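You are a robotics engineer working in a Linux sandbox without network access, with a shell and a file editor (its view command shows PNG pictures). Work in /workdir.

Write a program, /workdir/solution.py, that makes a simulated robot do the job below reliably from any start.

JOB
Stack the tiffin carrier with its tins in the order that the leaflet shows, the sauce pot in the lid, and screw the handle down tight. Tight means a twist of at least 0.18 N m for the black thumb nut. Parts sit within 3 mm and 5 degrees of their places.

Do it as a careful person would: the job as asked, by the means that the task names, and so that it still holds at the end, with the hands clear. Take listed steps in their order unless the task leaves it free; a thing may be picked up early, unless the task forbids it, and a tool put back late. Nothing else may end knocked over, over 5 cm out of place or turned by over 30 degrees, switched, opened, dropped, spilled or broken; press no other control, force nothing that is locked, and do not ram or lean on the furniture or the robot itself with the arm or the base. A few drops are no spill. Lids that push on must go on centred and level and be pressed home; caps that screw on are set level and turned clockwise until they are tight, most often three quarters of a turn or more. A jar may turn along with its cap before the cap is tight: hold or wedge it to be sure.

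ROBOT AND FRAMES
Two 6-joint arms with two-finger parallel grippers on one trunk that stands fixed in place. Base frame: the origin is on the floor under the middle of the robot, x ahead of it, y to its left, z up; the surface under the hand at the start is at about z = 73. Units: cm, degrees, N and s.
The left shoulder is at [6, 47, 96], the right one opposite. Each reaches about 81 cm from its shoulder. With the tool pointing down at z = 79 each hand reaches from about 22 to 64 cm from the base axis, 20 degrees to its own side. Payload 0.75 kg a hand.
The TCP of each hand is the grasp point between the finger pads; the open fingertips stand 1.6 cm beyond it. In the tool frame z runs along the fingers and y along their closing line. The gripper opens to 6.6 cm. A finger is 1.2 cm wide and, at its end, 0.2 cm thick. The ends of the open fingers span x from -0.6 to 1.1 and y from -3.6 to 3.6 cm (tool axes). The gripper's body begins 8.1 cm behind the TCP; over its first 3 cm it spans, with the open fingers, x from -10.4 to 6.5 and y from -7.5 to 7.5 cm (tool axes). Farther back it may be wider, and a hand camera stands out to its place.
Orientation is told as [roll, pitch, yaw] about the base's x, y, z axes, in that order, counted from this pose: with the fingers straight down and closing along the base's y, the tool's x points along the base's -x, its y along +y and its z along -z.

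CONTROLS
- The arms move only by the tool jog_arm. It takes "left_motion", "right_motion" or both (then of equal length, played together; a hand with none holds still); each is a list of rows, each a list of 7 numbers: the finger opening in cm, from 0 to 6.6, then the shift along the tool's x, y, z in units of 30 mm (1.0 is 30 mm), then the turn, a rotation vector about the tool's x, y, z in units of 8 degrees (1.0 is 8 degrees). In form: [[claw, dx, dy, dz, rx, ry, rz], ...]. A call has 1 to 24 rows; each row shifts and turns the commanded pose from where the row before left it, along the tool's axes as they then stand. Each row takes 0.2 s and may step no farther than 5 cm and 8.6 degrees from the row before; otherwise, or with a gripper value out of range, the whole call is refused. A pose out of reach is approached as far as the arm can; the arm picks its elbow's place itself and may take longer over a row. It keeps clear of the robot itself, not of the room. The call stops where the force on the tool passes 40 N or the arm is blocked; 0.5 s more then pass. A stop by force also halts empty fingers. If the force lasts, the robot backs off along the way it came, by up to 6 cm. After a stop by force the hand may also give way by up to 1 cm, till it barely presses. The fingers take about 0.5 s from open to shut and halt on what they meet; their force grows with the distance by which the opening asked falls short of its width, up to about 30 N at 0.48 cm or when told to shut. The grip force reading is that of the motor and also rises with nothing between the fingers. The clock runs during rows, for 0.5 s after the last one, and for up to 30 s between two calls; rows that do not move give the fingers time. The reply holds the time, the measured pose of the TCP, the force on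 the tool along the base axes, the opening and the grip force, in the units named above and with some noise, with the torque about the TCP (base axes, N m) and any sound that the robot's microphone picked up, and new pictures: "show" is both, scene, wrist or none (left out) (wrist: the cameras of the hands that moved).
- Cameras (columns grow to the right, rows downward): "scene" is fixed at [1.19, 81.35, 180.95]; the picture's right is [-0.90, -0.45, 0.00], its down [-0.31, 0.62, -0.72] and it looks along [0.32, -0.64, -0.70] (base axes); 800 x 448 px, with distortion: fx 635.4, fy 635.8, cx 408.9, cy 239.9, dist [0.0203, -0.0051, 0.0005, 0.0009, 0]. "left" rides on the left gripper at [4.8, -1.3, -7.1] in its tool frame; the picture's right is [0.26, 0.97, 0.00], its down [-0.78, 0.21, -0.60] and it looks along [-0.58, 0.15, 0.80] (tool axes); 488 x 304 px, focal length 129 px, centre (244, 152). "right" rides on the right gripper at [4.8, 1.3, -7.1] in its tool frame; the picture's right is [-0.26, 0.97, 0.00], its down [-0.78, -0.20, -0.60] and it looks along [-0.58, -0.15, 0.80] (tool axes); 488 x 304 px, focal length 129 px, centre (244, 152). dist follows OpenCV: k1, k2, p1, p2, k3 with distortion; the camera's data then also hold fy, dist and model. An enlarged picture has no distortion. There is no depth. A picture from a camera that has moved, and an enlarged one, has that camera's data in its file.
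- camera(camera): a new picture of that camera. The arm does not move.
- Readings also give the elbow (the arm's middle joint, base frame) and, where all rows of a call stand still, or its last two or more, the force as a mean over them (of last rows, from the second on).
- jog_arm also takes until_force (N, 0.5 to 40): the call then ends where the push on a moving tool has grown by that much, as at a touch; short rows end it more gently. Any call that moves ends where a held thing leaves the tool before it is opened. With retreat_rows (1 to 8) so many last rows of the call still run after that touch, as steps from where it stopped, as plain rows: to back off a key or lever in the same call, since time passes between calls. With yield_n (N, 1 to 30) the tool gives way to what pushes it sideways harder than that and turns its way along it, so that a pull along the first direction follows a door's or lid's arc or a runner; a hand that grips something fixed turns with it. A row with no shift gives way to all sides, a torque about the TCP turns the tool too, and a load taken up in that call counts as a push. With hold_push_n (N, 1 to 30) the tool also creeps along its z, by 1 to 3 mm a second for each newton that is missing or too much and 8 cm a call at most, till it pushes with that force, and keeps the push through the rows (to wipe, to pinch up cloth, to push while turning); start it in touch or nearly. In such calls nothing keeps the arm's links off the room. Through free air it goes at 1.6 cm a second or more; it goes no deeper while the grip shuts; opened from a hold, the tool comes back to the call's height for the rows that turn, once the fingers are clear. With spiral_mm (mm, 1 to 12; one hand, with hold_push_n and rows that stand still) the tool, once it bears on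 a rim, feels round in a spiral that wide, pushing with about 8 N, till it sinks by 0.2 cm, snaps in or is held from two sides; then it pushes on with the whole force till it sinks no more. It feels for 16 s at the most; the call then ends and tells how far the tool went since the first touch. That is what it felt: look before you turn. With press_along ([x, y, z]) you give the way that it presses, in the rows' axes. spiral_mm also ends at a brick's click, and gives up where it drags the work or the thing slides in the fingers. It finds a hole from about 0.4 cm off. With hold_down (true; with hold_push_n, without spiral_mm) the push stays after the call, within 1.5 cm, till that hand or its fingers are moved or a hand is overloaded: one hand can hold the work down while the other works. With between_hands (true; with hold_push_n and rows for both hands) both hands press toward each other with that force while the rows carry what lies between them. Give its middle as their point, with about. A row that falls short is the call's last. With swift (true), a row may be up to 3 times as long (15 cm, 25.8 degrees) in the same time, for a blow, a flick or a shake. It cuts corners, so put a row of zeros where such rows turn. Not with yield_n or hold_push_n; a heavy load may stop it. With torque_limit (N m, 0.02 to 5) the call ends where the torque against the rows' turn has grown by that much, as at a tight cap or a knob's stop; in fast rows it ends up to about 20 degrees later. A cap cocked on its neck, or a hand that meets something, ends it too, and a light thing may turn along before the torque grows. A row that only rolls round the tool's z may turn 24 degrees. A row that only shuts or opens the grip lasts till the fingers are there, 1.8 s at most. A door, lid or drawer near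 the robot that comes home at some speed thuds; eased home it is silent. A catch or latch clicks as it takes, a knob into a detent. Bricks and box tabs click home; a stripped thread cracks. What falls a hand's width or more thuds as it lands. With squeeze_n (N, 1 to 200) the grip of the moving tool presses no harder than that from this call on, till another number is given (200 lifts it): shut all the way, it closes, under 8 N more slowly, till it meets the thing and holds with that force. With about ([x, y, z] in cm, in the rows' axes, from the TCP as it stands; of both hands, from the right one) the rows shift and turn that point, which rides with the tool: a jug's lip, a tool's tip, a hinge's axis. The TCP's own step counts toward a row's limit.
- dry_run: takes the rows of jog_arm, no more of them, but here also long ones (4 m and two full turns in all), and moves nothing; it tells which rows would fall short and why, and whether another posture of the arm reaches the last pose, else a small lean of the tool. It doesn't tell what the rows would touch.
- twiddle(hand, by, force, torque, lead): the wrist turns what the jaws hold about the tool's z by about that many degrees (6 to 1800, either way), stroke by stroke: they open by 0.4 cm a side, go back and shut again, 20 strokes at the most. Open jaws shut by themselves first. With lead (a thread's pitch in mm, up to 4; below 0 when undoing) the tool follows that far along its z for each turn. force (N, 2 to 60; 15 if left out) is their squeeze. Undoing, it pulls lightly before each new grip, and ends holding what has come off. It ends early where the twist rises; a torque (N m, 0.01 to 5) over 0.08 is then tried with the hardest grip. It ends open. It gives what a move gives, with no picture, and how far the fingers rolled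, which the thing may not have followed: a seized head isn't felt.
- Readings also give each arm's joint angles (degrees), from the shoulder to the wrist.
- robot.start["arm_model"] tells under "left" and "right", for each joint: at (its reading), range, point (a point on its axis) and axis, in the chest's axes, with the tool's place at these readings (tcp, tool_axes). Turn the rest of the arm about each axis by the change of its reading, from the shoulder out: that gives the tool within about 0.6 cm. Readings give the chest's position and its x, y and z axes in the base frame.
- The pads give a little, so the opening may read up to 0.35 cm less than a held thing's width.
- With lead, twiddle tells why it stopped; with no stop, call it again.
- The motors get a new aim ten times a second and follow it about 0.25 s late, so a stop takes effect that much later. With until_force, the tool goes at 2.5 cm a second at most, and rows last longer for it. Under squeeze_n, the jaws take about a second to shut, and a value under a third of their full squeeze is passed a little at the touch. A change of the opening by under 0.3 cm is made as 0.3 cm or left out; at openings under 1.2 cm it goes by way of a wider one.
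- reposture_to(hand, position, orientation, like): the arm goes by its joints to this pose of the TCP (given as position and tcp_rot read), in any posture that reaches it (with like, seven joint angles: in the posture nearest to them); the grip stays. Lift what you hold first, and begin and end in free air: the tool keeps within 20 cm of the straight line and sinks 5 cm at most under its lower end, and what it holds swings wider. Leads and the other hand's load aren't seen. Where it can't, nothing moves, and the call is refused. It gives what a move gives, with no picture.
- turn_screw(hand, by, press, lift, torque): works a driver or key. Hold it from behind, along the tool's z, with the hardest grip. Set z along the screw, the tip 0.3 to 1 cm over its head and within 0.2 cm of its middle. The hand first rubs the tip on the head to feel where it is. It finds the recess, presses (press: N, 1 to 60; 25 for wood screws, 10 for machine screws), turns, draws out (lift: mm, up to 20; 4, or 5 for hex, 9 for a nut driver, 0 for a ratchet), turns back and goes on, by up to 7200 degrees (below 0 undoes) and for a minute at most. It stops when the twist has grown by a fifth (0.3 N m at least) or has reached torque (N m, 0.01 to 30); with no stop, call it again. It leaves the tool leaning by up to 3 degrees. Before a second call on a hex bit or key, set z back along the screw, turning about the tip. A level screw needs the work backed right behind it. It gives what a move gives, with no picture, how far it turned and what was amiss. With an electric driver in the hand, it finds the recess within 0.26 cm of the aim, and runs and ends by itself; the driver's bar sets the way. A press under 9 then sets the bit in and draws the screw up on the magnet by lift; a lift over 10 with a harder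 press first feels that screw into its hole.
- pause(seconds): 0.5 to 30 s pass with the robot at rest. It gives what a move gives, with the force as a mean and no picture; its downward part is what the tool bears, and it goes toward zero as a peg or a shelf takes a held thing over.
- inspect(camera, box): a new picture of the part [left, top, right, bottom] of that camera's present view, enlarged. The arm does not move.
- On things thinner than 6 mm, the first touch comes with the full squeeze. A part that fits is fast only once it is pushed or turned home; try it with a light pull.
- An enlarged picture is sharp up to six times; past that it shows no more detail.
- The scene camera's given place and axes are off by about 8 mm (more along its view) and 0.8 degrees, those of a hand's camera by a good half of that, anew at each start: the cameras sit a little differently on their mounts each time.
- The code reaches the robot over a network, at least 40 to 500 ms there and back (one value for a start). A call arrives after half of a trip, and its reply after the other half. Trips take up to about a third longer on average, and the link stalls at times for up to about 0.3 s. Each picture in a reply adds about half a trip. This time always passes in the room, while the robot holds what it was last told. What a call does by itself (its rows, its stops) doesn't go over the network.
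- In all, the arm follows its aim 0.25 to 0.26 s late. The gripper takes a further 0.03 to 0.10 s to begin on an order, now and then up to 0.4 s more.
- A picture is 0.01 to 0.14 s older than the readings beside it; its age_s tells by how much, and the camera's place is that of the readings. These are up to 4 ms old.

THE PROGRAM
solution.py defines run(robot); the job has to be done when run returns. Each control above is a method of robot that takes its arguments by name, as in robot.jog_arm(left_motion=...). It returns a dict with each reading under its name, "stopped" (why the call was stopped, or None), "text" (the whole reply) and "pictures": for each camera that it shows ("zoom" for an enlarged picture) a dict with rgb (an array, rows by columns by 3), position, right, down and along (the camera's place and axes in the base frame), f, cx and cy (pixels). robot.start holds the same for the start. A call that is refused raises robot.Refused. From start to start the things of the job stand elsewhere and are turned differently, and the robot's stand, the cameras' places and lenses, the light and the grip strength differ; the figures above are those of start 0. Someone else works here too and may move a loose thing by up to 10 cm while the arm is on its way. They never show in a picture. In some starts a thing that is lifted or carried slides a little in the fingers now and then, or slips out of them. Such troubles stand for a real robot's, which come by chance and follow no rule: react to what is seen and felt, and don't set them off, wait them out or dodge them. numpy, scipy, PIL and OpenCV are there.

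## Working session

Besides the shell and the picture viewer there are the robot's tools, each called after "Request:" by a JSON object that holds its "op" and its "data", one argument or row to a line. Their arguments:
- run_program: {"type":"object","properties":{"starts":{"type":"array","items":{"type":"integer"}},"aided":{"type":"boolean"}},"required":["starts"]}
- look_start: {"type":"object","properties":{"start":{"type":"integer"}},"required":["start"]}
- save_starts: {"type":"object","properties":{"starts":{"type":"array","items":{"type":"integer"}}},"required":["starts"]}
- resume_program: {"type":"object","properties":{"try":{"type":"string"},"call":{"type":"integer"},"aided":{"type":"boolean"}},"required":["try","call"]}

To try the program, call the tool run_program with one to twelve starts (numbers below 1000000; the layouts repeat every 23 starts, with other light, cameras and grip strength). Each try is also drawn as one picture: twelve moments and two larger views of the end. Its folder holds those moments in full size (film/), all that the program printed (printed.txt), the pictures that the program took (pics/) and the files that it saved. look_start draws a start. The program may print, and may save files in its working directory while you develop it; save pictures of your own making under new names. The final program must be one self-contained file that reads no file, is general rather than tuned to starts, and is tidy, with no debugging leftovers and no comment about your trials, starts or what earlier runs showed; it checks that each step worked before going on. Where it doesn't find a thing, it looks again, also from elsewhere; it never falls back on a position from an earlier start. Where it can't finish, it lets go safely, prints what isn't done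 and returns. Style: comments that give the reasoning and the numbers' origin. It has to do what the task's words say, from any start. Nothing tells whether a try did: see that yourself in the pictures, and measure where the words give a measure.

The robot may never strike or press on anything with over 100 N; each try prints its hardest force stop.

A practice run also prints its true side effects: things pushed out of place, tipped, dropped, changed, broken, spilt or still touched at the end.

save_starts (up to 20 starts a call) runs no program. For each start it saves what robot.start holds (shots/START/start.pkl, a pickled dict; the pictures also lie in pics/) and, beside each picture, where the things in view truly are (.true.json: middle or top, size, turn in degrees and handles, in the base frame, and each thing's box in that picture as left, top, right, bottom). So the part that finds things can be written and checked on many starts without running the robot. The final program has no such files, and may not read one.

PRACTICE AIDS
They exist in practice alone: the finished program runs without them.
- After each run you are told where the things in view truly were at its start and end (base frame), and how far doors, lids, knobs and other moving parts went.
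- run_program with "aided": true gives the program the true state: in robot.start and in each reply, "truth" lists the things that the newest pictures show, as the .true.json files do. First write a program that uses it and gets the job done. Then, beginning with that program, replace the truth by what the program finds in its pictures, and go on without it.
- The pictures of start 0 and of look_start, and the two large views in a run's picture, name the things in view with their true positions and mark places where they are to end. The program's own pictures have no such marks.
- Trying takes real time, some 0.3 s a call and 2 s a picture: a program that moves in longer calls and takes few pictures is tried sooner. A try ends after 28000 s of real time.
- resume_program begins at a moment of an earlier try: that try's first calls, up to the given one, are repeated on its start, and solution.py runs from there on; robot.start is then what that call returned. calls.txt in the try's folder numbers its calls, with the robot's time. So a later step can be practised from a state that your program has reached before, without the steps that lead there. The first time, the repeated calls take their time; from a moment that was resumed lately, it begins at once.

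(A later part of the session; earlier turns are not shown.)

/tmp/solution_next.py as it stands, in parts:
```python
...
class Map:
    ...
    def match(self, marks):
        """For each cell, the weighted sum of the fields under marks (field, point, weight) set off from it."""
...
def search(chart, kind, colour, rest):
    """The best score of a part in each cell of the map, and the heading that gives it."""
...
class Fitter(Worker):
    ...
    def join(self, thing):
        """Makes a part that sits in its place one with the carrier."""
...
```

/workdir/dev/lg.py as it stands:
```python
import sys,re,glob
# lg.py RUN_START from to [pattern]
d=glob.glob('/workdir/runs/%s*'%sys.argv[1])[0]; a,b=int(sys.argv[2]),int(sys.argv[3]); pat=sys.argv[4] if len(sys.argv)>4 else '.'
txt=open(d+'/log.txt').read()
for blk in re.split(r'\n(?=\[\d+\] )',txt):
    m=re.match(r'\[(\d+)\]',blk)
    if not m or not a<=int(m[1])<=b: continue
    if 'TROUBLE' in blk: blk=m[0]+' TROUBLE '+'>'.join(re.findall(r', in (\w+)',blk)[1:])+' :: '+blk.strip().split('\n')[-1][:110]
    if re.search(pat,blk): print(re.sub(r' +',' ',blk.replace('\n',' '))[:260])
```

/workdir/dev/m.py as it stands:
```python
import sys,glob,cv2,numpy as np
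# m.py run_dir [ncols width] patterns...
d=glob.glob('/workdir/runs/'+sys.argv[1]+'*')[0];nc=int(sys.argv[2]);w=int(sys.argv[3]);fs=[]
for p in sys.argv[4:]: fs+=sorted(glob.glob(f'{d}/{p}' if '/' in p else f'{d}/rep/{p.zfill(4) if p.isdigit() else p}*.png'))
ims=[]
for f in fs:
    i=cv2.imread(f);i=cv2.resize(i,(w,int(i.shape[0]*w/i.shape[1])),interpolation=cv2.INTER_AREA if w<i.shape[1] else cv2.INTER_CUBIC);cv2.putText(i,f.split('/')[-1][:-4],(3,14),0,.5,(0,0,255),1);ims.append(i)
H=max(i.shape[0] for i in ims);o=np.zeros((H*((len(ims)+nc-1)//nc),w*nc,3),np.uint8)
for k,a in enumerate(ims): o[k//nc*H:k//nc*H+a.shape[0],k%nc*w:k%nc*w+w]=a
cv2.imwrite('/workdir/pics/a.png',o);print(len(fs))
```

```bash
cd /workdir; python dev/lg.py 068_start311 560 800 | cut -c1-220 | head -120
```

```text
[562] confirm handle 0.71 moved 0.25 [ 56.6 -40.71 74.9 ] h-105.4 t93.0
[562] relocate handle right [ 56.66 -42.47 73.8 ] h135.0 t0.0 3.33 True
[565] confirm handle 0.82 moved 0.07 [ 56.62 -40.7 74.9 ] h-105.5 t93.0
[567] confirm handle 0.8 moved 0.12 [ 56.6 -40.71 74.9 ] h-105.5 t93.0
[570] at handle [ 0.09 0.04 -0.06 -0.12 0.11 0.2 ] [-2.5 -1. 3. ]
[571] shut 0.26 0.4 [ 0.08 0.04 -0.05 -0.12 0.11 0.2 ]
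[573] track handle 0.86 [0.84 0.84] [-0.03 0.01 -0.16 -0.18 0.37 0.7 ]
[576] track handle 1.0 [0.95 0.96] [ 0.09 -0.05 0.04 -1.01 -2.95 -0.11]
[579] put handle [ 0.07 -0.05 -0.18 -0.25 0.03 -0.2 ] [ 0.7 -0.6 1.9]
[584] confirm handle 0.84 moved 0.21 [ 56.66 -42.22 73.8 ] h135.1 t0.1
[587] confirm handle 0.99 moved 0.07 [ 56.64 -42.25 73.8 ] h135.2 t0.0
[589] confirm handle 0.98 moved 0.05 [ 56.65 -42.26 73.79] h135.3 t0.1
[591] at handle [ 0.03 -0.08 -0.04 -0.17 0.33 0.22] [0.6 0. 2.1]
[592] shut 1.7 1.64 [ 0.06 -0.09 0.01 -0.25 0.26 0.22]
[594] track handle 1.0 [0.97 0.97] [-0.03 -0.07 0.06 -0.08 0.85 0.39]
[597] confirm frame 0.8 moved 0.08 [ 48.38 -17.82 73.8 ] h114.9 t0.0
[599] look [0.79 0.73]
[600] pot [0.9344262295081968]
[604] look [0.8 0.7]
[606] track handle 0.98 [1.32 1.33 1.31] [ 0.01 0.01 -0.04 0.04 -0.07 -0.07]
[606] whole [0.88 0.95] [ 48.39 -17.77 73.8 ] h115.0 t0.0 [-0.78 0.89 14.68 -0.77 -0.39 13.19]
[606] hold 5.0 0.71 32.59
[611] look [0.79 0.78]
[613] track handle 0.99 [1.35 1.34 1.34] [-0.03 -0. 0.01 0.02 0.33 0.15]
[613] whole [0.84 0.98] [ 48.37 -17.78 73.8 ] h114.7 t0.0 [ 2.08 -0.49 6.71 2.09 -2.1 6.34]
[614] zooms [0.76 0.7 0.79] [ 48.4 -17.76 73.8 ] h114.9 t0.0 [ 2.31 -0.22 6.62 2.32 -1.9 6.64] 0.19
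[626] trimmed [-0.09 1.23 6.4 -0.08 1.29 8.43]
[627] plunged [-1.08 1.62 -4.15 -1.06 1.61 -1.69]
[630] look [0.76 0.81]
[632] track handle 0.98 [1.36 1.37 1.35] [-0.04 -0. 0. 1.07 0.5 0.64]
[632] whole [0.8 0.99] [ 48.41 -17.86 73.8 ] h115.1 t0.3 [ -0.37 -1.78 -12.33 -0.35 -0. -11.14]
[633] zooms [0.76 0.81 0.8 ] [ 48.37 -17.9 73.8 ] h115.2 t0.5 [ -0.58 -0.46 -13.12 -0.57 0.08 -11.51] 1.44
[635] seated None [-0.09 0.15 1.04 -0.09 -0.11 1.03] [8.4 7. 3. ]
[639] look [0.8 0.67]
[641] whole [0.86 0.87] [ 48.31 -17.78 73.8 ] h114.6 t0.1 [ -0.49 1.33 -23.35 -0.45 -0.28 -25.98]
[643] zooms [0.77 0.84 0.7 0.92] [ 48.32 -17.73 73.8 ] h114.7 t0.1 [ -0.86 1.34 -23.34 -0.85 0.07 -24.25] 0.32
[643] sits handle [-0.86 1.34 1.66 -0.85 0.07 0.75] 0.32
[643] SAVED installed handle
[647] examined [ 55.05 -39.97 -46.46 -61.06 -48.47 -33.71 -64.53 -47.91 -34.98 -0.28]
[647] confirm nut 1 0.78 moved 0.05 [ 43.85 -43.16 73.78] h-90.8 t0.0
[650] examined [ 62.6 -53.63 -64.08 -37.95 -34.96 -70.38 -45.21 -43.45 -64.5 0. ]
[650] confirm nut 1 0.81 moved 0.04 [ 43.84 -43.17 73.78] h-91.9 t0.0
[653] at nut 1 [ 0.08 -0.06 0.09 -0.08 -0.27 -0.21] [-4.6 0.2 1.9]
[654] shut 2.47 2.6 [-0.06 -0.04 0.09 -0.15 0.14 0.08]
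[656] track nut 1 0.79 [0.67 0.71] [-0.29 -0.05 0.26 -1.36 -0.66 -5.39]
[659] confirm frame 0.77 moved 0.12 [ 48.32 -17.73 73.8 ] h114.7 t0.0
[661] look [0.8 0.73]
[662] caught [0.83 0.83 0.83 0.83 0.46 0.38] [ 48.28 -17.83 89.95] h114.7 t0.5
[664] look [0.78 0.68]
[666] whole [0.85 0.75] [ 48.3 -17.77 73.8 ] h114.2 t0.0 [ -0.43 1.41 -23.55 -0.39 -1.46 -25.97]
[667] zooms [0.79 0.84 0.6 ] [ 48.35 -17.74 73.8 ] h114.6 t0.0 [ -0.73 1.49 -23.61 -0.72 0.07 -24.07] 0.16
[667] sits handle [-0.73 1.49 1.39 -0.72 0.07 0.93] 0.16
[669] look [0.77 0.72]
[670] pot [0.891566265060241]
[673] look [0.78 0.76]
[674] track nut 1 0.81 [0.88 1.24 0.93] [-0.03 0.02 0.03 2.02 -1.36 0.11]
[674] whole [0.95 0.81] [ 48.32 -17.77 73.8 ] h114.8 t0.1 [-1.58 -1.91 17.48]
[674] hold 0.99 1.89 25.66
[681] look [0.77 0.74]
[682] track nut 1 0.84 [1.25 0.9 1.21] [-0.15 -0.03 0.28 -0.98 -0.07 -0.03]
[682] whole [0.94 0.81] [ 48.35 -17.8 73.8 ] h114.8 t0.0 [-2.01 -0.27 3.62]
[683] zooms [0.95 0.82] [ 48.31 -17.69 73.8 ] h115.0 t0.1 [-1.44 -1.27 3.14] 1.83
[684] trimmed [-0.16 0.18 3.06]
[685] plunged [-1.37 -0.95 -0.07]
[690] look [0.75 0.7 ]
[691] track nut 1 0.81 [1.26 1.26 1.22] [-0.12 -0.03 0.21 -0.3 -0.29 -0. ]
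[691] whole [0.96 0.79] [ 48.31 -17.73 73.81] h114.7 t0.2 [ -0.16 -0.06 -10.09]
[692] zooms [0.93 0.8 ] [ 48.28 -17.81 73.8 ] h114.7 t0.4 [ -0.35 -0.3 -10.1 ] 1.59
[696] look [0.81 0.61]
[697] caught [0.33 0. 0. 0.3 0.39 0.44] [ 49.42 -19.36 90.97] h-66.2 t101.5
[697] TROUBLE fit_next>screw_on>check_top :: <run_path>.Lost: the handle is not where it was
[705] look [0.79 0.55]
[706] caught [0.34 0.36 0.35 0. 0.4 0.46] [ 47.88 -18.8 91.1 ] h-63.5 t109.4
[710] search handle 0.79 [46. -9.75 73.8 ] h60.0 t0.0
[710] found handle [46. -9.75 73.8 ] h60.0 t0.0 []
[710] search handle 0.92 [42. -7.5 73.8] h60.0 t0.0
[710] found handle [43.51 -8.85 74.9 ] h76.2 t93.0 []
[712] search handle 0.94 [68.75 8.25 73.8 ] h56.0 t0.0
[712] found handle [68.75 8.25 73.8 ] h56.0 t0.0 []
[712] search handle 1.0 [68.75 11.25 73.8 ] h84.0 t0.0
[712] found handle [68.75 11.04 74.73] h82.2 t87.2 []
[714] search handle 0.94 [68.75 8.25 73.8 ] h56.0 t0.0
[714] found handle [68.75 8.25 73.8 ] h56.0 t0.0 []
[714] search handle 1.04 [ 29. -17. 73.8] h-76.0 t0.0
[714] found handle [ 29. -17. 74.1] h-76.0 t93.0 []
[717] search handle 1.05 [30.75 -0.75 73.8 ] h72.0 t0.0
[717] found handle [31.47 -0.6 74.11] h68.8 t8.9 [0.51]
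[717] search handle 1.14 [ 29. -17.25 73.8 ] h-76.0 t0.0
[717] found handle [ 30.2 -20.72 74.98] h-98.8 t67.4 [0.54]
[719] search handle 0.94 [68.75 8.25 73.8 ] h56.0 t0.0
[719] found handle [71.97 8.6 74.3 ] h66.3 t14.3 [0.58]
[719] search handle 1.07 [ 79.25 -55. 73.8 ] h84.0 t0.0
[719] found handle [ 79.25 -55. 74.1 ] h84.0 t93.0 []
[721] search handle 0.87 [68.75 7.75 73.8 ] h60.0 t0.0
[721] found handle [69.53 7.49 73.39] h61.5 t14.8 [0.4]
[721] search handle 1.07 [ 79.25 -55. 73.8 ] h84.0 t0.0
[721] found handle [ 79.25 -55. 74.1 ] h84.0 t93.0 []
[723] search handle 0.87 [68.75 7.75 73.8 ] h60.0 t0.0
[723] found handle [68.75 7.75 73.8 ] h60.0 t0.0 []
[723] search handle 1.07 [ 79.25 -55. 73.8 ] h84.0 t0.0
[723] found handle [ 79.25 -55. 74.1 ] h84.0 t93.0 []
[726] search handle 0.78 [68.75 9.5 73.8 ] h88.0 t0.0
[726] found handle [69.03 9.08 73.64] h87.7 t4.1 [0.42]
[726] search handle 1.06 [ 79.25 -55. 73.8 ] h84.0 t0.0
[726] found handle [ 79.25 -55. 74.1 ] h84.0 t93.0 []
[728] search handle 0.8 [39.75 49. 73.8 ] h72.0 t0.0
[728] found handle [39.56 50.47 73.71] h74.1 t12.1 [0.56]
[728] search handle 1.06 [ 79.25 -55. 73.8 ] h84.0 t0.0
[728] found handle [ 79.25 -55. 74.1 ] h84.0 t93.0 []
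[730] search handle 0.8 [39.75 49. 73.8 ] h72.0 t0.0
[730] found handle [39.62 49.72 73.46] h72.1 t4.8 [0.43]
[730] search handle 1.06 [ 79.25 -55. 73.8 ] h84.0 t0.0
[730] found handle [ 79.25 -55. 74.1 ] h84.0 t93.0 []
[732] search handle 0.75 [68.75 9.5 73.8 ] h84.0 t0.0
[732] found handle [70.85 8.59 72.57] h79.3 t7.6 [0.53 0.48 0.76 0.57 0.72]
[738] look [0.71 0.54]
[740] gauge 0.97 [ 48.45 -18. 73.79] h115.6 t0.1 [-1.19 0.67 12.01]
[746] take nut [-0.05 0. -0.13 -0.12 0.08 -0.09] [4.9 3.3 0.7]
[749] pull [-0.8 -1.5 -3.1]
[750] pull [ 0. -1.3 -2.8]
```

```bash
cd /workdir && python dev/lg.py 068_start337 380 600 | cut -c1-220 | grep -v "look" | head -130
```

```text
[382] confirm lid 0.72 moved 0.03 [56.9 36.37 73.78] h78.6 t0.1
[386] at lid [-0.09 0.06 0.08 0.11 0.16 -0.2 ] [-0.2 0.4 5.6]
[387] shut 5.15 5.2 [-0.12 -0.02 0.09 0.22 0.14 -0.3 ]
[389] track lid 0.89 [0.83 0.84] [-0.05 0.14 -0.05 0.38 -0.3 -0.2 ]
[392] TROUBLE fit_next>fetch>relocate>put>travel>follow>send :: <run_path>.Stopped: the left arm stopped: stopped in row 19 (left hand): the held thing left the tool; the com
[400] search lid 0.99 [43. 10. 73.8] h40.0 t0.0
[400] found lid [43.38 9.94 73.18] h41.7 t11.8 [0.9]
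[400] relocate lid left [31.62 0.07 73.8 ] h30.0 t0.0 0.0 False
[403] confirm failed lid 0.67
[403] search lid 1.52 [43. 10. 73.8] h40.0 t0.0
[403] found lid [43.11 10. 73.79] h38.8 t0.0 [0.9]
[403] relocate lid left [31.62 0.07 73.8 ] h15.0 t0.0 0.0 False
[405] confirm lid 0.81 moved 0.04 [43.1 10.02 73.79] h38.7 t0.1
[407] confirm lid 0.84 moved 0.02 [43.1 10.03 73.79] h38.7 t0.1
[409] at lid [-0.01 0.09 -0.08 0.05 -0.35 0.2 ] [-0.5 -1. 2. ]
[410] shut 5.08 5.2 [ 0. 0.07 -0.02 0.17 -0.18 0.29]
[412] track lid 0.88 [0.84 0.82] [ 0. 0.14 -0.02 0.25 -0.03 -0.09]
[414] track lid 0.78 [0.76 0.78] [ 0.01 -0. 0.01 -0.24 -0.23 0.14]
[419] put lid [-0.04 -0.02 -0.01 -0.45 -0.34 -0.05] [-3.4 6.5 1. ]
[423] confirm lid 0.84 moved 0.23 [31.5 0.28 73.79] h15.0 t0.1
[428] confirm lid 0.89 moved 0.05 [31.5 0.25 73.79] h15.1 t0.2
[431] confirm lid 0.81 moved 0.02 [31.49 0.25 73.79] h15.1 t0.2
[434] at lid [ 0.01 -0.02 0.03 -0.08 0.12 -0.04] [1. 0.7 1.8]
[435] shut 5.15 5.2 [ 0.01 -0.03 0.04 -0.08 0.12 -0.04]
[438] track lid 0.84 [0.82 0.83] [ 0.02 0.01 -0.01 -0.27 0.27 0.01]
[443] confirm frame 0.74 moved 0.2 [ 46.21 -15.12 73.79] h120.6 t0.1
[448] track lid 0.85 [1.16 1.19 1.17] [ 0. -0.01 0.33 -0.16 0.02 -2.76]
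[448] whole [0.63 0.85] [ 46.24 -15.17 73.8 ] h120.6 t0.0 [ 0.23 4.73 8.71 0.38 -1.89 7.88]
[448] hold 2.93 0.45 30.8
[454] track lid 0.85 [1.2 1.21 1.17] [ 0. 0.01 -0.01 0.11 -0.08 0.07]
[454] whole [0.72 0.85] [ 46.17 -15.23 73.79] h120.3 t0.0 [ 0.46 -0.61 8.74 0.47 -1.59 9.46]
[455] zooms [0.7 0.69 0.8 ] [ 46.21 -15.13 73.79] h120.8 t0.0 [ 0.94 -0.84 8.53 0.95 -0.96 10.38] 1.1
[463] trimmed [ 0.19 0.12 7.88 0.21 -0.17 10.13]
[464] plunged [ 0.28 -0.06 -0.39 0.3 -0.39 2.08]
[469] track lid 0.84 [1.19 1.2 1.19] [ 0. 0. 0.01 0.08 -0.1 -0.04]
[469] whole [0.74 0.85] [ 46.22 -15.14 73.76] h120.4 t0.4 [ 0.57 0.02 -14.97 0.59 -0.71 -13.03]
[470] zooms [0.69 0.75 0.74] [ 46.17 -14.99 73.81] h120.6 t0.7 [ 0.82 0.24 -17.25 0.86 -0.47 -13.7 ] 0.82
[473] seated None [-0.54 0.39 -0.65 -0.54 0.65 -0.56] [-5.4 -4.8 -2.1]
[479] whole [0.78 0.78] [ 46.2 -15.21 73.8 ] h120.3 t0.0 [ 1.22 -0.2 -32.82 1.22 0.18 -32.87]
[481] zooms [0.63 0.63 0.8 0.77] [ 46.18 -15.2 73.8 ] h120.7 t0.0 [ 1.33 -0.61 -32.08 1.33 -0.14 -32.17] 0.03
[481] sits lid [ 1.33 -0.61 -0.38 1.33 -0.14 -0.47] 0.03
[481] SAVED installed lid
[481] relocate pot left [31.93 -2.3 73.8 ] h-15.0 t0.0 0.0 False
[484] confirm pot 0.9 moved 0.05 [27.96 22.86 74.09] h-0.6 t1.8
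[486] confirm pot 0.89 moved 0.18 [27.93 22.84 74.08] h1.2 t3.1
[488] at pot [ 0.01 -0.02 0.02 -0.24 0.06 -0.2 ] [-1.7 2.2 2.7]
[489] shut 4.28 4.4 [-0.03 0.02 0.1 0.17 -0.16 -0.01]
[491] track pot 0.84 [0.78 0.73] [-0.04 0.05 0.19 -2.23 -2.54 -0.33]
[494] track pot 0.85 [0.83 0.8 ] [ 0.02 0.01 -0.01 1.08 0.1 0.03]
[498] put pot [ 0.06 -0.01 -0.06 0.23 -0.14 -0.24] [-0.7 3.1 9.8]
[502] confirm pot 0.9 moved 0.06 [31.86 -2.26 73.8 ] h-15.2 t0.0
[507] confirm pot 0.94 moved 0.06 [31.88 -2.28 73.8 ] h-12.8 t0.1
[510] confirm pot 0.92 moved 0.12 [31.87 -2.28 73.81] h-12.0 t0.1
[513] at pot [ 0.1 -0.05 -0.07 0.06 0.17 0.17] [0.1 1.3 1.7]
[514] shut 4.25 4.4 [ 0.16 -0.03 0.14 0.18 -0.03 0.27]
[516] track pot 0.94 [0.87 0.89] [ 0.06 0.06 -0.03 1.21 -1.07 3.08]
[517] TROUBLE fit_next>approach>travel>follow>send :: <run_path>.Stopped: the right arm stopped: stopped in row 20 (right hand): the held thing left the tool; the c
[528] caught [0. 0.56 0. 0.73 0.8 0.35 0.4 0.27 0.59 0. 0. 0.23 0.26] [ 45.89 -14.66 89.18] h59.4 t19.2
[531] whole [0.71 0.9 ] [ 46.06 -15.13 73.8 ] h120.4 t0.0 [ 4.5 3.37 -15.57]
[532] zooms [0.43 0.61] [ 46.18 -15.12 73.8 ] h120.8 t0.1 [ 5.59 4.24 -14.99] 21.39
[532] sits pot [ 5.59 4.24 -3.99] 21.39
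[535] at pot [-0. 0.03 0.02 -0.14 -0.24 0.16] [0.1 0.8 2.7]
[536] shut 5.19 4.4 [-0.15 0.21 0.25 -0.35 -0.34 0.23]
[538] TROUBLE fit_next>bed>retake>close_on :: <run_path>.Trouble: the fingers missed the pot
[546] whole [0.78] [ 46.03 -15.33 73.8 ] h120.6 t0.1 [ 1.18 1.05 -18.97]
[547] zooms [0.45 0.45] [ 45.67 -15.36 73.79] h121.1 t0.2 [ 2.23 -1.72 -18.41] 20.55
[547] TROUBLE fit_next>bed>g>observe :: <run_path>.Lost: the pot is not where it was
[556] caught [0. 0.6 0.75 0.68 0.67 0. 0.39 0.34 0.24 0.36 0.35 0.45 0. ] [ 46.07 -14.77 89.66] h61.6 t21.8
[559] whole [0.6 0.64] [ 46.06 -15.12 73.8 ] h120.3 t0.0 [ 4.81 4.48 -10.5 ]
[560] zooms [0.4 0.55] [ 46.05 -15.08 73.8 ] h120.3 t0.0 [ 4.49 2. -11.38] 22.85
[560] sits pot [ 4.49 2. -0.38] 22.85
[564] at pot [ 0.06 -0.03 0. -0.19 -0.09 -0.15] [-0.1 1. 2.3]
[565] TROUBLE fit_next>bed>retake>close_on>grip>send :: <run_path>.Stopped: the right arm stopped: stopped in row 3 (right hand): the held thing left the tool; the co
[573] whole [0.67] [ 46.15 -15.02 73.8 ] h120.6 t0.1 [ 0.41 0.57 -24.04]
[574] zooms [0.31 0.53] [ 46.06 -14.99 73.8 ] h120.5 t0.0 [ 1.11 -1.85 -22.68] 17.82
[574] TROUBLE fit_next>bed>g>observe :: <run_path>.Lost: the pot is not where it was
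[584] caught [0. 0.72 0.67 0.64 0.67 0. 0.36 0. 0.27 0.2 0.33 0.64 0.26] [ 45.95 -14.1 90.2 ] h59.9 t22.3
[587] whole [0.77 0.8 ] [ 46.09 -14.91 73.8 ] h120.3 t0.0 [ 4.24 4.4 -8.39]
[588] zooms [0.32 0.46] [ 46.13 -14.91 73.8 ] h120.4 t0.0 [ 3.05 4.39 -9.5 ] 21.1
[588] TROUBLE fit_next>bed>g>observe :: <run_path>.Lost: the pot is not where it was
```

```bash
cd /workdir && python dev/m.py 068_start311 4 420 679 680 682 683 688 689 691 692 694 695 696 697 705 706 && cp pics/a.png pics/b.png; python dev/m.py 068_start337 4 420 516 526 527 528 531 532 545 546 547 558 559 560 573 574 587 588; python dev/mv.py 2>/dev/null | head -3; cat dev/mv.py; grep -E "^(68[0-9]|69[0-6]) " runs/068_start311/moves.txt | sed -E 's/\| left_[^|]*//g; s/\| right_(elbow|joint)[^|]*//g; s/\| chest[^|]*//g; s/\| right joints[^|]*//g' | cut -c1-330
```

```text
11
16
import sys,re,glob
d=glob.glob('/workdir/runs/%s*'%sys.argv[1])[0]; a,b=int(sys.argv[2]),int(sys.argv[3]); side=sys.argv[4] if len(sys.argv)>4 else 'right'
for l in open(d+'/moves.txt'):
    n=int(l.split()[0])
    if a<=n<=b:
        f=[x.strip() for x in l.split('|')]
        keep=[x.replace(side+'_','') for x in f[1:] if (x.startswith(side+'_') and not re.search('elbow|grip_force|mean|joint',x)) or not re.match('left|right|chest',x)]
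        print(f[0][:60],' '.join(keep)[:230])
684 jog_arm time: 975.0 | right_position: [44.97, -10.95, 94.74] | right_tcp_rot: [1.9, 0.9, 77.6] | right_ft_force: [6.0, 5.1, -0.5] | right_ft_torque: [-0.13, 0.09, -0.01] | right_finger_gap: 2.47 | right_grip_force: 30.4 
685 jog_arm time: 975.9 | right_position: [44.86, -11.03, 94.43] | right_tcp_rot: [2.3, 1.6, 77.6] | right_ft_force: [-1.3, -2.5, 3.0] | right_ft_torque: [-0.08, 0.1, 0.01] | right_finger_gap: 2.47 | right_grip_force: 31.1 
686 jog_arm time: 977.8 | right_position: [44.96, -10.97, 94.28] | right_tcp_rot: [-0.6, 2.5, 7.8] | right_ft_force: [4.0, 1.8, 5.7] | right_ft_torque: [-0.1, 0.14, -0.01] | right_finger_gap: 2.47 | right_grip_force: 30.7 
687 jog_arm time: 979.8 | right_position: [45.0, -11.04, 94.11] | right_tcp_rot: [2.3, 1.7, 77.3] | right_ft_force: [-4.5, -5.0, -2.8] | right_ft_torque: [0.08, -0.14, -0.04] | right_finger_gap: 2.47 | right_grip_force: 31.2 
688 jog_arm time: 981.1 | right_position: [45.01, -11.04, 93.45] | right_tcp_rot: [2.2, 1.6, 77.3] | right_ft_force: [2.7, 1.9, 1.2] | right_ft_torque: [-0.12, 0.03, 0.01] | right_finger_gap: 2.47 | right_grip_force: 30.7 
693 jog_arm time: 986.3 | right_position: [44.89, -11.04, 93.23] | right_tcp_rot: [2.4, 1.8, 77.3] | right_ft_force: [3.9, 3.6, 1.5] | right_mean force: [3.2, 2.78, 1.97] | right_ft_torque: [-0.12, 0.06, 0.04] | right_finger_gap: 3.45 | right_grip_force: 0.1 
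694 jog_arm time: 987.6 | right_position: [44.89, -11.05, 96.28] | right_tcp_rot: [2.5, 1.9, 77.5] | right_ft_force: [-8.5, -7.3, -2.4] | right_ft_torque: [0.06, -0.13, -0.02] | right_finger_gap: 3.45 | right_grip_force: 0.0 
```

View /workdir/pics/b.png

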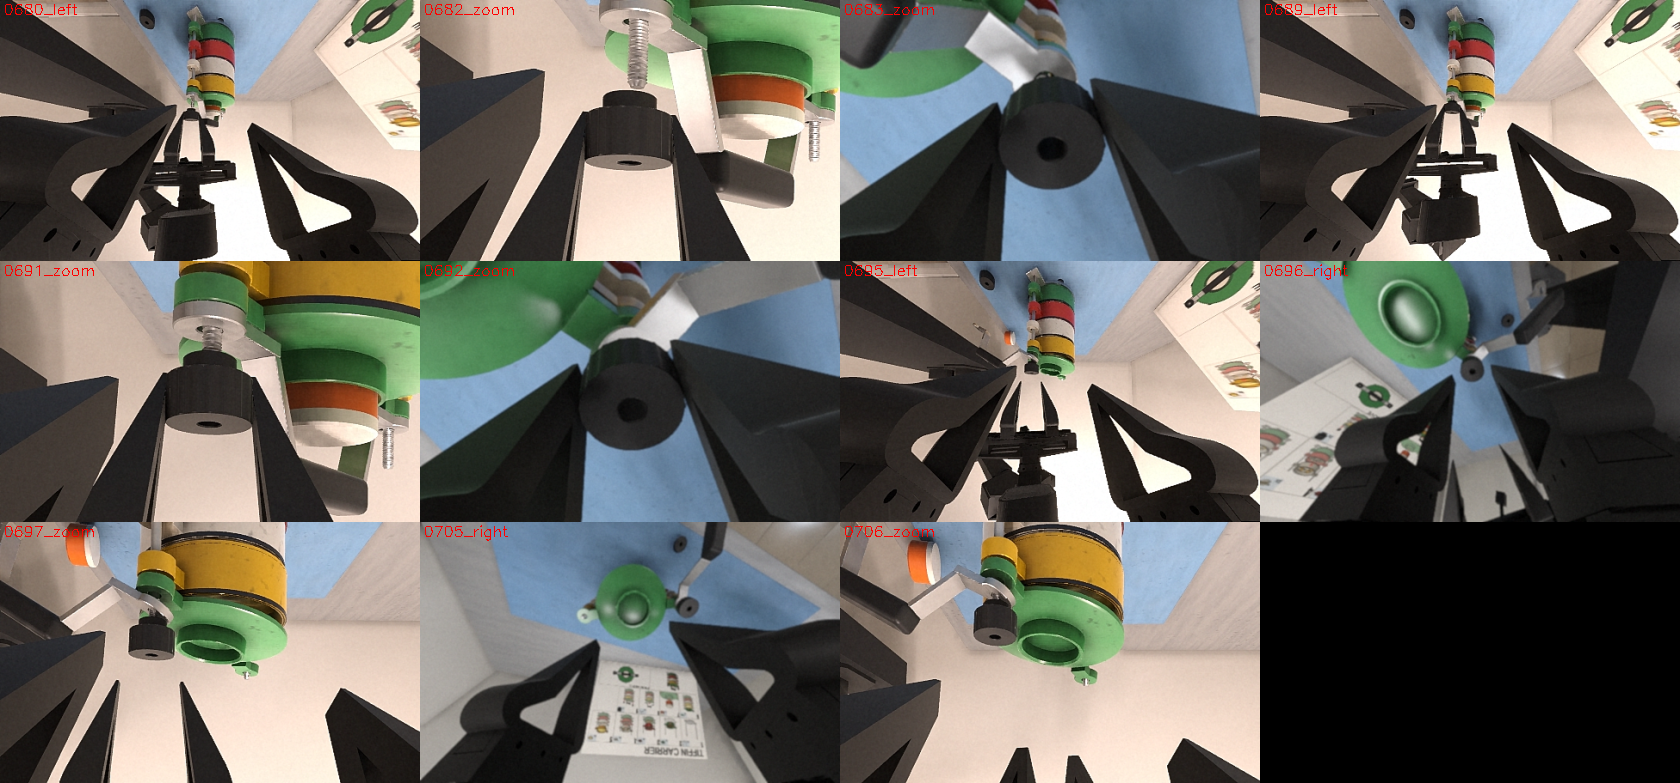

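View /workdir/pics/a.png

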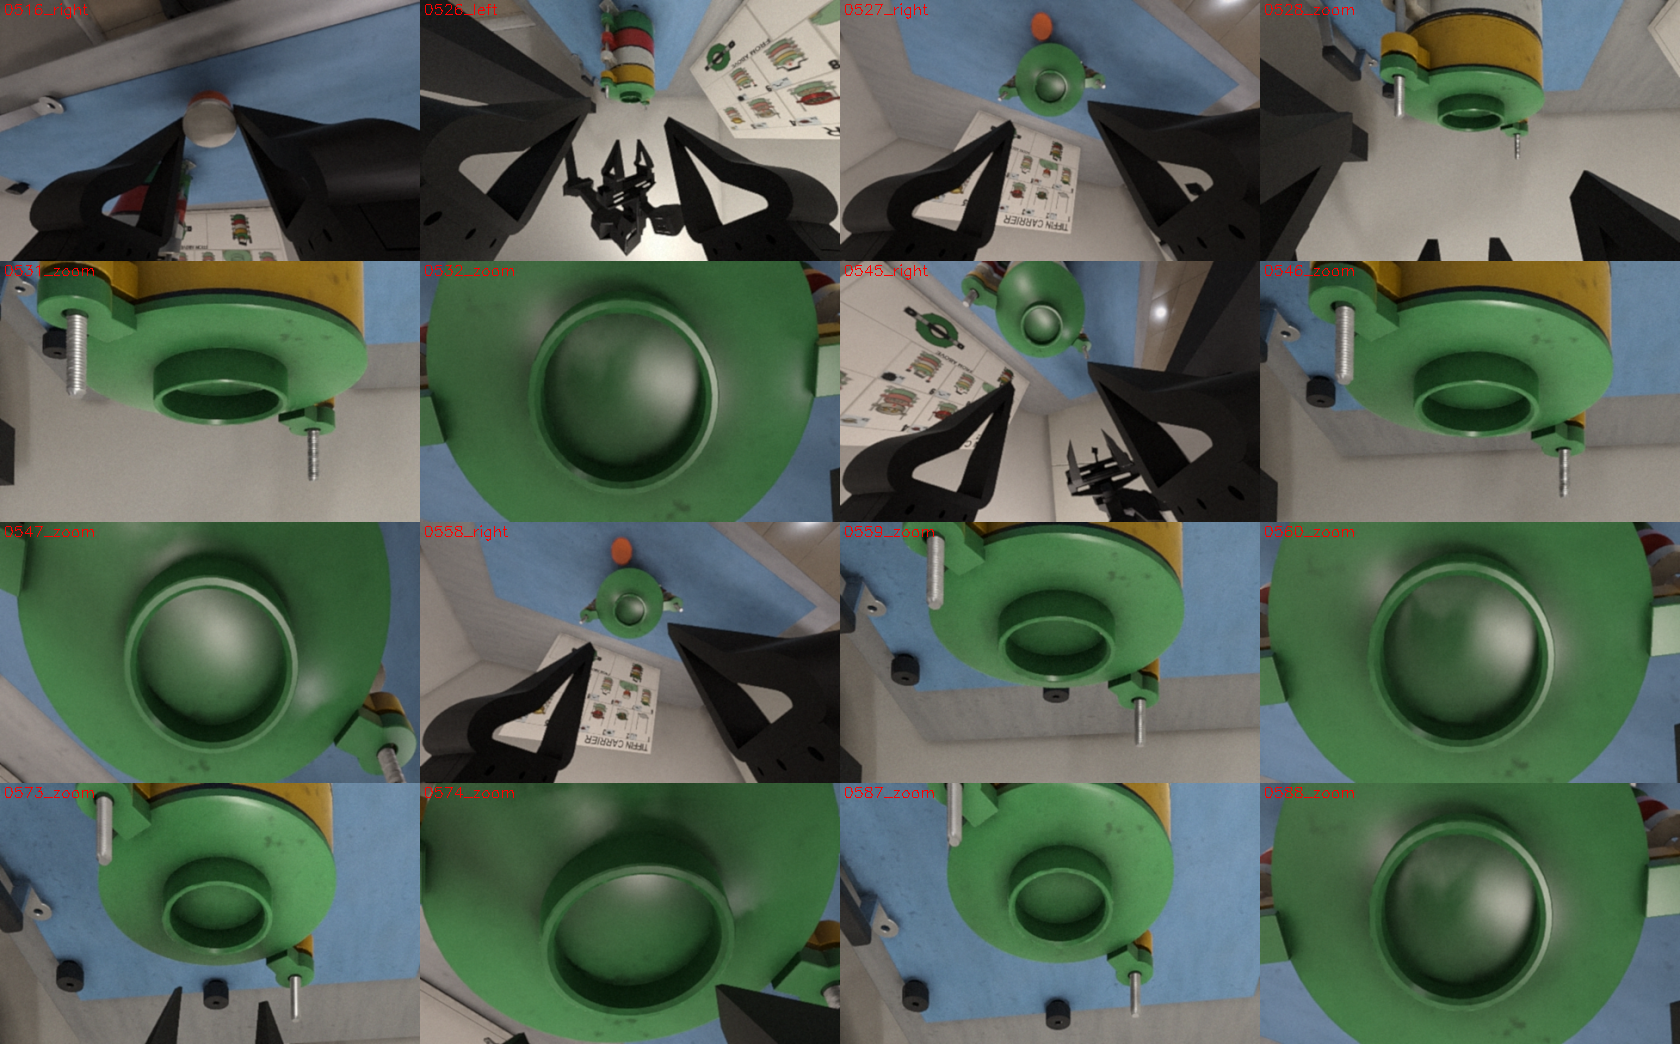

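```bash
cd /workdir && ls -d runs/0[3-6]*/ | sed 's/_start.*//' | sort | uniq -c | awk '{printf "%s:%s ",$2,$1}'; echo; python - <<'E'
import glob,re
for d in sorted(glob.glob('runs/0[3-6]*/log.txt')):
    txt=open(d).read(); stage=''; out=[]
    for blk in re.split(r'\n(?=\[\d+\] )',txt):
        m=re.match(r'\[(\d+)\]',blk)
        if not m: continue
        s=re.search(r'SAVED installed (.*)',blk)
        if s: stage=s[1]; out.append(stage.split()[0][:3] if stage else '')
        if 'TROUBLE' in blk and stage.split()[:1] and stage.split()[0] in('lid','pot','handle','nut'):
            out.append('<%s %s %s>'%(m[1],'>'.join(re.findall(r', in (\w+)',blk)[2:5]),blk.strip().split('\n')[-1].split(':',1)[-1][:34]))
    if any(o.startswith('<') for o in out) or out.count('han')>1 or out.count('pot')>1: print(d.split('/')[1],' '.join(out)[:330])
E
for i in 0 1 2 3 4; do echo "== x$i"; sed -n 1,40p dev/x$i.py | cut -c1-200 | tail -n +1; done | tail -90
```

```text
runs/030:1 runs/031:1 runs/032:1 runs/033:1 runs/035:7 runs/036:8 runs/037:8 runs/038:1 runs/039:1 runs/040:1 runs/041:1 runs/042:1 runs/043:8 runs/044:1 runs/045:1 runs/046:1 runs/047:1 runs/048:1 runs/049:1 runs/050:1 runs/051:12 runs/052:1 runs/053:1 runs/054:1 runs/055:12 runs/056:1 runs/057:1 runs/058:1 runs/059:1 runs/060:1 runs/061:1 runs/062:1 runs/063:1 runs/064:1 runs/065:1 runs/068:12 
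036_start46 gre red whi yel lid pot han nut <764 run_down>g>gauge  the nut 2 is not where it was> <1144 run_down  nut 2 does not run down its rod> <1538 run_down  nut 2 does not run down its rod> <1930 run_down  nut 2 does not run down its rod> <2317 run_down  nut 2 does not run down its rod> <2717 run_down  nut 2 does not run down its rod>
036_start47 gre red whi yel lid <568 fetch>relocate>g  the fingers missed the pot> <584 fetch>relocate>g  the fingers missed the pot> <599 fetch>relocate>g  the fingers missed the pot> <612 fetch>relocate>g  the fingers missed the pot> <625 fetch>relocate>g  the fingers missed the pot> <638 fetch>relocate>g  the fingers missed the pot>
036_start48 gre red whi yel lid pot <609 approach>travel>follow  the right arm stopped: stopped in> han nut <1237 run_down  nut 2 does not run down its rod> <1630 run_down  nut 2 does not run down its rod> <2034 run_down  nut 2 does not run down its rod> <2407 run_down  nut 2 does not run down its rod> <2769 run_down  nut 2 does not run dow
036_start49 gre red whi yel lid pot han nut <1327 run_down  nut 2 does not run down its rod> nut
036_start53 gre red whi yel lid pot han nut <783 fetch>g>pick  the nut 2 is not where it was> <1192 run_down  nut 2 does not run down its rod> <1560 run_down  nut 2 does not run down its rod> <1935 run_down  nut 2 does not run down its rod> <2289 run_down  nut 2 does not run down its rod> nut <2551 watch  the left camera can't be brought > 
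036_start57 gre red whi yel lid pot han nut <1259 run_down  nut 2 does not run down its rod> <1634 run_down  nut 2 does not run down its rod> <2002 run_down  nut 2 does not run down its rod> <2388 run_down  nut 2 does not run down its rod> <2785 run_down  nut 2 does not run down its rod> <3193 run_down  nut 2 does not run down its rod>
036_start59 gre red whi yel lid pot han <726 run_down>g>gauge  the frame is not where it was> <747 run_down>g>gauge  the frame is not where it was> <766 run_down>g>gauge  the frame is not where it was> <786 run_down>g>gauge  the frame is not where it was> <807 run_down>g>gauge  the frame is not where it was> <829 run_down>g>gauge  the frame
037_start73 gre red whi yel lid pot han <636 run_down>g>gauge  the frame is not where it was> nut nut
037_start78 gre red whi yel lid pot han nut <829 run_down>g>gauge  the nut 2 is not where it was> nut
042_start78 pot <598 bed>clear_rods>take_off  the nut 1 is not where it was> <613 bed>g>observe  the handle is not where it was> han <670 fetch>g>pick  the nut 1 is not where it was> <679 fetch>g>pick  the nut 1 is not where it was> <687 fetch>g>pick  the nut 1 is not where it was> <699 fetch>g>pick  the nut 1 is not where it was> <709 fetc
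043_start102 gre red whi yel lid pot <753 thread  the handle would not go on> <933 thread  the handle would not go on> han nut nut <1604 stroke>twist>send  the right arm stopped: stopped in>
043_start104 gre red whi yel lid pot han pot <712 bed>close_on>settle  the right arm stopped: stopped in> <723 bed>g>observe  the handle is not where it was> <785 fetch  the handle could not be taken> <790 fetch  the handle could not be taken> <795 fetch  the handle could not be taken> <800 fetch  the handle could not be taken>
043_start108 gre red whi yel lid pot han pot
043_start109 gre red whi yel lid pot han nut nut han nut
043_start113 gre red whi yel lid pot han <571 screw_on>handle_stayed>g  the handle is not where it was> <631 fetch  the handle could not be taken> <635 fetch  the handle could not be taken> <639 fetch  the handle could not be taken> <643 fetch  the handle could not be taken> <647 fetch  the handle could not be taken>
051_start120 gre red whi yel lid <438 fetch>relocate>g  the pot is not where it was> pot han nut nut
051_start122 gre red whi yel lid pot han pot <727 bed>g>observe  the frame is not where it was> han nut nut
051_start123 gre red whi yel lid pot han nut nut han nut
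051_start131 gre red whi yel lid pot <547 approach>travel>follow  the right arm stopped: stopped in> han nut nut
052_start122 pot han pot han nut
068_start311 gre red whi yel lid pot han <697 screw_on>check_top  the handle is not where it was> <769 fetch  the handle could not be taken> <773 fetch  the handle could not be taken> <777 fetch  the handle could not be taken> <781 fetch  the handle could not be taken> <785 fetch  the handle could not be taken>
068_start315 gre red whi yel lid pot han pot han nut nut
068_start319 gre red whi yel lid pot han pot han nut nut
068_start336 gre red whi yel lid pot han pot han nut nut
068_start337 gre red whi yel lid <517 approach>travel>follow  the right arm stopped: stopped in> <538 bed>retake>close_on  the fingers missed the pot> <547 bed>g>observe  the pot is not where it was> <565 bed>retake>close_on  the right arm stopped: stopped in> <574 bed>g>observe  the pot is not where it was> <588 bed>g>observe  the pot is no
    st['pictures'] = rb.camera(camera='right')['pictures']
    rb.start = st
    arm = Arm(rb, 'right'); arm.claw = 0
    return rb, arm
def state(rb):
    tr = rb.camera(camera='left')['truth']
    out = {}
    for t in tr:
        n = t['name']
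        if n in ('carrier lid', 'orange sauce pot', 'carrier handle', 'carrier frame') or (n == 'black thumb nut' and t['centre'][2] > 80):
            out[n.split()[-1]] = (*t['centre'], t['yaw'], t['tilt'])
    return out
def hopped(s): return not all(k in s for k in ('handle','pot','lid')) or s['handle'][4] > 2 or abs(s['handle'][2]-92.4) > .25 or abs(s['pot'][2]-90.7) > .25 or abs(s['lid'][2]-89.8) > .25
== x1
SQ, SEED = 4, 1
def run(robot):
    rb, arm = fake_arm(robot)
    goal0 = arm.tool
    arm.grip(0, squeeze_n=SQ); arm.note(rb.pause(seconds=1))
    last = state(rb); print(arm.read[:3,3], arm.force, arm.gap, rb.last.get('right_grip_force'), last)
    rng = np.random.default_rng(SEED)
    for i in range(20):
        goal = shift(*rng.normal(0, .03, 2), 0) @ goal0
        arm.settle(goal, .2); arm.trim(goal, [[0, 0, 2.]], .035)
        o = (carry(arm.tool, [0, 0, 2.]) - carry(goal0, [0, 0, 2.])) * 10
        out = []
        for step in (1.3, .6):
            arm.nudge([0, step, 0, 0, 0, 0]); f = arm.force[2]
            arm.note(rb.pause(seconds=.6)); s = state(rb)
            jolt = s.get('pot') is None or abs(s['pot'][3] - last['pot'][3]) > 1
            out.append('z%.2f f%.0f/%.0f nut %s %s' % (arm.read[2, 3], f, arm.force[2], s.get('nut'), 'JOLT %s' % (s.get('pot'),) if jolt else ''))
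            last = s
            if hopped(s): print(i, o, *out); print('HOP', s); return
        print(i, o, *out, s.get('frame'), arm.gap)
        arm.nudge([0, -2, 0, 0, 0, 0])
== x2
SQ, SEED = 200, 2
def run(robot):
    rb, arm = fake_arm(robot)
    tip = carry(arm.tool, [0,0,2.]); arm.roll(arm.joints(arm.aim)[5] + 22); goal0 = arm.tool; goal0 = shift(*(tip - carry(goal0, [0,0,2.]))) @ goal0
    arm.grip(0, squeeze_n=SQ); arm.note(rb.pause(seconds=1))
    last = state(rb); print(arm.read[:3,3], arm.force, arm.gap, rb.last.get('right_grip_force'), last)
    rng = np.random.default_rng(SEED)
    for i in range(20):
        goal = shift(*rng.normal(0, .03, 2), 0) @ goal0
        arm.settle(goal, .2); arm.trim(goal, [[0, 0, 2.]], .035)
        o = (carry(arm.tool, [0, 0, 2.]) - carry(goal0, [0, 0, 2.])) * 10
        out = []
        for step in (1.3, .6):
            arm.nudge([0, step, 0, 0, 0, 0]); f = arm.force[2]
            arm.note(rb.pause(seconds=.6)); s = state(rb)
            jolt = s.get('pot') is None or abs(s['pot'][3] - last['pot'][3]) > 1
            out.append('z%.2f f%.0f/%.0f nut %s %s' % (arm.read[2, 3], f, arm.force[2], s.get('nut'), 'JOLT %s' % (s.get('pot'),) if jolt else ''))
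            last = s
            if hopped(s): print(i, o, *out); print('HOP', s); return
        print(i, o, *out, s.get('frame'), arm.gap)
        arm.nudge([0, -2, 0, 0, 0, 0])
== x3
def run(robot):
    rb, arm = fake_arm(robot)
    goal0 = arm.tool
    last = state(rb); print(last)
    out = carry(turn_z(124), [1, 0, 0]); side = carry(turn_z(214), [1, 0, 0])
    for d in (out, side, -side, out):
        arm.settle(shift(*d * 2.2) @ goal0, .2)
        arm.settle(shift(*d * 2.2 - 1.9 * UP) @ goal0, .2)
        for r in (1.8, 1.6, 1.5, 1.4, 1.3, 1.2):
            arm.move(shift(*d * r - 1.9 * UP) @ goal0, .2); s = state(rb)
            print(r, arm.read[:3, 3], arm.force, s)
            if hopped(s): print('HOP'); return
        arm.settle(shift(*d * 2.2 - 1.9 * UP) @ goal0, .2)
        arm.settle(shift(*d * 2.2) @ goal0, .2)
        f = s['frame']; rod = np.array(f[:3]) + carry(turn_z(f[3]), [-7.4, 0, 0]); f0 = last['frame']; rod0 = np.array(f0[:3]) + carry(turn_z(f0[3]), [-7.4, 0, 0])
        goal0 = shift(*(rod - rod0)) @ goal0; last = s
== x4
def run(robot):
    rb, arm = fake_arm(robot)
    goal0 = arm.tool
    s0 = state(rb); print(s0)
    def rod(s): f = s['frame']; return np.array(f[:3]) + carry(turn_z(f[3]), [-7.4, 0, 0])
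    for i, rest in enumerate((0, 0, 0, 60, 0, 60, 0, 120, 0, 30, 30, 60, 60)):
        s = state(rb)
        goal = shift(*(rod(s) - rod(s0))) @ shift(.06 * (-1) ** i, .05, 0) @ goal0
        arm.settle(goal, .2); arm.trim(goal, [[0, 0, 2.]], .035)
        for _ in range(rest // 30): arm.note(rb.pause(seconds=30))
        a = state(rb)
        arm.nudge([0, 1.5, 0, 0, 0, 0]); f = arm.force
        arm.note(rb.pause(seconds=1)); b = state(rb)
        print(i, 'rest', rest, f, {k: (a.get(k), b.get(k)) for k in ('lid', 'pot', 'handle') if a.get(k) != b.get(k)}, b.get('nut'))
        arm.nudge([0, -1.8, 0, 0, 0, 0])
```

```bash
cd /workdir && for r in 068_start315 068_start319 068_start336 051_start122 043_start104 043_start108 043_start113; do echo == $r; python dev/lg.py $r 480 1000 'SAVED installed (pot|han|nut)|sits (handle|pot)|caught|plunged|pot \[|TROUBLE' | awk '/installed pot/{p=1} p' | awk '{print} /installed nut/{exit}' | cut -c1-150 | head -22; done
```

```text
== 068_start315
[516] SAVED installed pot
[533] pot [0.905511811023622]
[553] plunged [-0.23 1.54 -1.13 -0.23 1.14 -1.67]
[569] sits handle [-1.07 0.21 1.33 -1.07 0.16 0.78] 0.17
[569] SAVED installed handle
[587] caught [0.86 0.88 0.87 0.88 0.36 0.27] [ 42.61 -14.2 89.9 ] h122.7 t0.8
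[593] sits handle [-0.85 0.38 1.02 -0.85 -0.15 1.15] 0.42
[596] pot [0.9354838709677419]
[612] plunged [-0.1 -0.54 -1.19]
[624] caught [0.88 0.89 0.88 0.88 0.43 0.34] [ 42.57 -14.17 90.1 ] h122.8 t10.4
[630] sits handle [-0.13 -0.27 2.42 -0.12 -0.03 3.31] 9.87
[633] pot [0.9425287356321839]
[633] SAVED installed pot
[639] sits handle [ 0.13 -0.39 2.59 0.13 -0.07 3.38] 9.92
[655] sits handle [-0. 0.98 0.75 0. -0.2 0.71] 0.11
[655] SAVED installed handle
[659] caught [0.9 0.88 0.89 0.92 0.35 0.4 ] [ 42.57 -14.24 89.86] h123.5 t0.4
[664] sits handle [ 0.21 1.36 0.51 0.23 -0.5 1.06] 0.31
[667] pot [0.9368421052631579]
[787] SAVED installed nut 1
== 068_start319
[497] SAVED installed pot
[513] pot [0.928]
[532] plunged [-0.38 0.89 -2.94 -0.38 0.79 -2.57]
[564] plunged [-1.23 -0.37 -0.68 -1.22 -0.45 -1.74]
[580] sits handle [ 0.77 -0.62 0.95 0.78 -1.25 0.12] 0.47
[580] SAVED installed handle
[597] caught [0.8 0.8 0.8 0.8 0.35 0.33] [ 42. -10.6 90.21] h-52.8 t17.8
[603] sits handle [-0.09 1.23 4.43 -0.09 0.17 4.5 ] 19.3
[606] pot [0.9152542372881356]
[616] SAVED installed pot
[624] sits handle [-0.02 1.41 4.77 -0.02 -0.03 4.44] 19.69
[638] sits handle [ 0.05 -0.18 1.14 0.05 -0.45 0.65] 0.24
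[638] SAVED installed handle
[656] caught [0.88 0.87 0.87 0.87 0.39 0.34] [ 42.02 -10.71 89.91] h-52.7 t0.3
[662] sits handle [-0.4 -0.51 1.42 -0.39 0.35 0.88] 0.42
[665] pot [0.945054945054945]
[678] plunged [-0.13 -1. -6.39]
[690] caught [0.85 0.84 0.86 0.84 0.32 0.33] [ 42.03 -10.64 89.89] h-52.9 t0.3
[695] sits handle [-0.56 -0.06 0.39 -0.56 -0.21 0.94] 0.33
[698] pot [0.9555555555555556]
[824] SAVED installed nut 1
== 068_start336
[531] SAVED installed pot
[548] pot [0.9032258064516129]
[569] plunged [-0.12 -0.2 -2.93 -0.12 -0.08 -1.83]
[587] sits handle [-0.86 0.92 1.36 -0.86 -0.36 0.86] 0.12
[587] SAVED installed handle
[606] caught [0.79 0.81 0.79 0.79 0.38 0.31] [ 43.36 -13.91 90.02] h123.5 t0.5
[611] sits handle [-0.71 1.63 1.55 -0.69 -0.72 1.13] 0.27
[614] pot [0.9340659340659341]
[637] plunged [ 0.32 -0.27 -2.97]
[649] caught [0.8 0.7 0.7 0.7 0.36 0.36] [ 43.28 -13.97 90.17] h121.5 t13.5
[655] sits handle [-1.34 1.77 2.82 -1.33 0.17 3.54] 16.45
[658] pot [0.9230769230769231]
[658] SAVED installed pot
[664] sits handle [-0.18 1.21 3.08 -0.16 -1.21 4.04] 16.3
[679] sits handle [-0.78 0.11 0.93 -0.78 -0.08 0.77] 0.14
[679] SAVED installed handle
[683] caught [0.87 0.87 0.85 0.86 0. 0.42] [ 43.49 -13.85 89.95] h123.3 t0.8
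[688] sits handle [ 0.09 -0.31 1.67 0.17 -1.66 -2.86] 2.9
[691] pot [0.967741935483871]
[809] SAVED installed nut 1
== 051_start122
[582] SAVED installed pot
[615] plunged [-0.53 -1.85 -2.61 -0.53 -1.88 -2.57]
[630] sits handle [-0.63 -0.97 0.68 -0.62 0.63 1.15] 0.14
[630] SAVED installed handle
[650] caught [0.91 0.91 0.91 0.92 0.33 0.43] [ 42.1 -14.52 89.95] h-59.2 t0.4
[655] sits handle [-0.15 0.26 0.91 -0.15 -0.77 0.5 ] 0.31
[668] plunged [-0.62 0.62 -1.6 ]
[680] caught [0.37 0.37 0.88 0.88 0.45 0.35] [ 43.71 -13.33 89.88] h-42.4 t0.1
[686] sits handle [-6.29 42.51 0.62 -0.24 0.65 1.64] 0.99
[686] SAVED installed pot
[692] sits handle [-6.25 42.54 0.66 -0.23 0.78 1.62] 0.95
[727] TROUBLE fit_next>bed>g>observe>look :: <run_path>.Lost: the frame is not where it was
[746] sits handle [-5.82 42.05 0.44 0.14 0.47 1.01] 0.72
[766] plunged [ 0.2 -0.86 -2.28 0.2 -1.1 -1.55]
[782] sits handle [-0.66 0.14 1.01 -0.66 0.53 1.06] 0.05
[782] SAVED installed handle
[805] caught [0.88 0.86 0.9 0.86 0.36 0.32] [ 41.95 -14.57 89.96] h-59.5 t0.4
[810] sits handle [-0.76 0.8 1.48 -0.76 -0.04 0.78] 0.3
[821] plunged [-0.23 -0.25 -3.99]
[833] caught [0.85 0.84 0.85 0.86 0.33 0.41] [ 41.93 -14.56 89.92] h-59.4 t0.8
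[838] sits handle [-0.95 0.79 1.01 -0.94 -0.4 1. ] 0.08
[954] SAVED installed nut 1
== 043_start104
[559] SAVED installed pot
[635] plunged [-0.28 0.58 -6.2 -0.28 0.05 -5.52]
[651] sits handle [-0.74 0.07 0.85 -0.74 0.08 0.64] 0.14
[651] SAVED installed handle
[685] plunged [-0.96 -0.54 -2.15]
[701] sits handle [-0.7 1.46 3.68 -0.7 1.07 4.16] 17.84
[701] SAVED installed pot
[706] sits handle [-0.67 1.41 3.65 -0.67 0.98 4.22] 17.73
[712] TROUBLE fit_next>bed>close_on>settle>move>follow>send :: <run_path>.Stopped: the right arm stopped: stopped in row 5 (right hand): the force on 
[723] TROUBLE fit_next>bed>g>observe :: <run_path>.Lost: the handle is not where it was
[732] caught 0.34
[785] TROUBLE fit_next>fetch :: <run_path>.Trouble: the handle could not be taken
[790] TROUBLE fit_next>fetch :: <run_path>.Trouble: the handle could not be taken
[795] TROUBLE fit_next>fetch :: <run_path>.Trouble: the handle could not be taken
[800] TROUBLE fit_next>fetch :: <run_path>.Trouble: the handle could not be taken
== 043_start108
[489] SAVED installed pot
[516] plunged [ 0.19 -0.56 -2.24 0.19 0.24 -2.03]
[533] sits handle [-0.11 0.5 1. -0.1 -0.31 1.64] 0.27
[533] SAVED installed handle
[561] plunged [-0.44 0.75 -1.83]
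[577] sits handle [-0.63 2.14 6.72 -0.62 0.9 7.18] 32.61
[577] SAVED installed pot
[582] sits handle [-0.68 2.09 6.42 -0.68 0.99 7.04] 32.78 
== 043_start113
```

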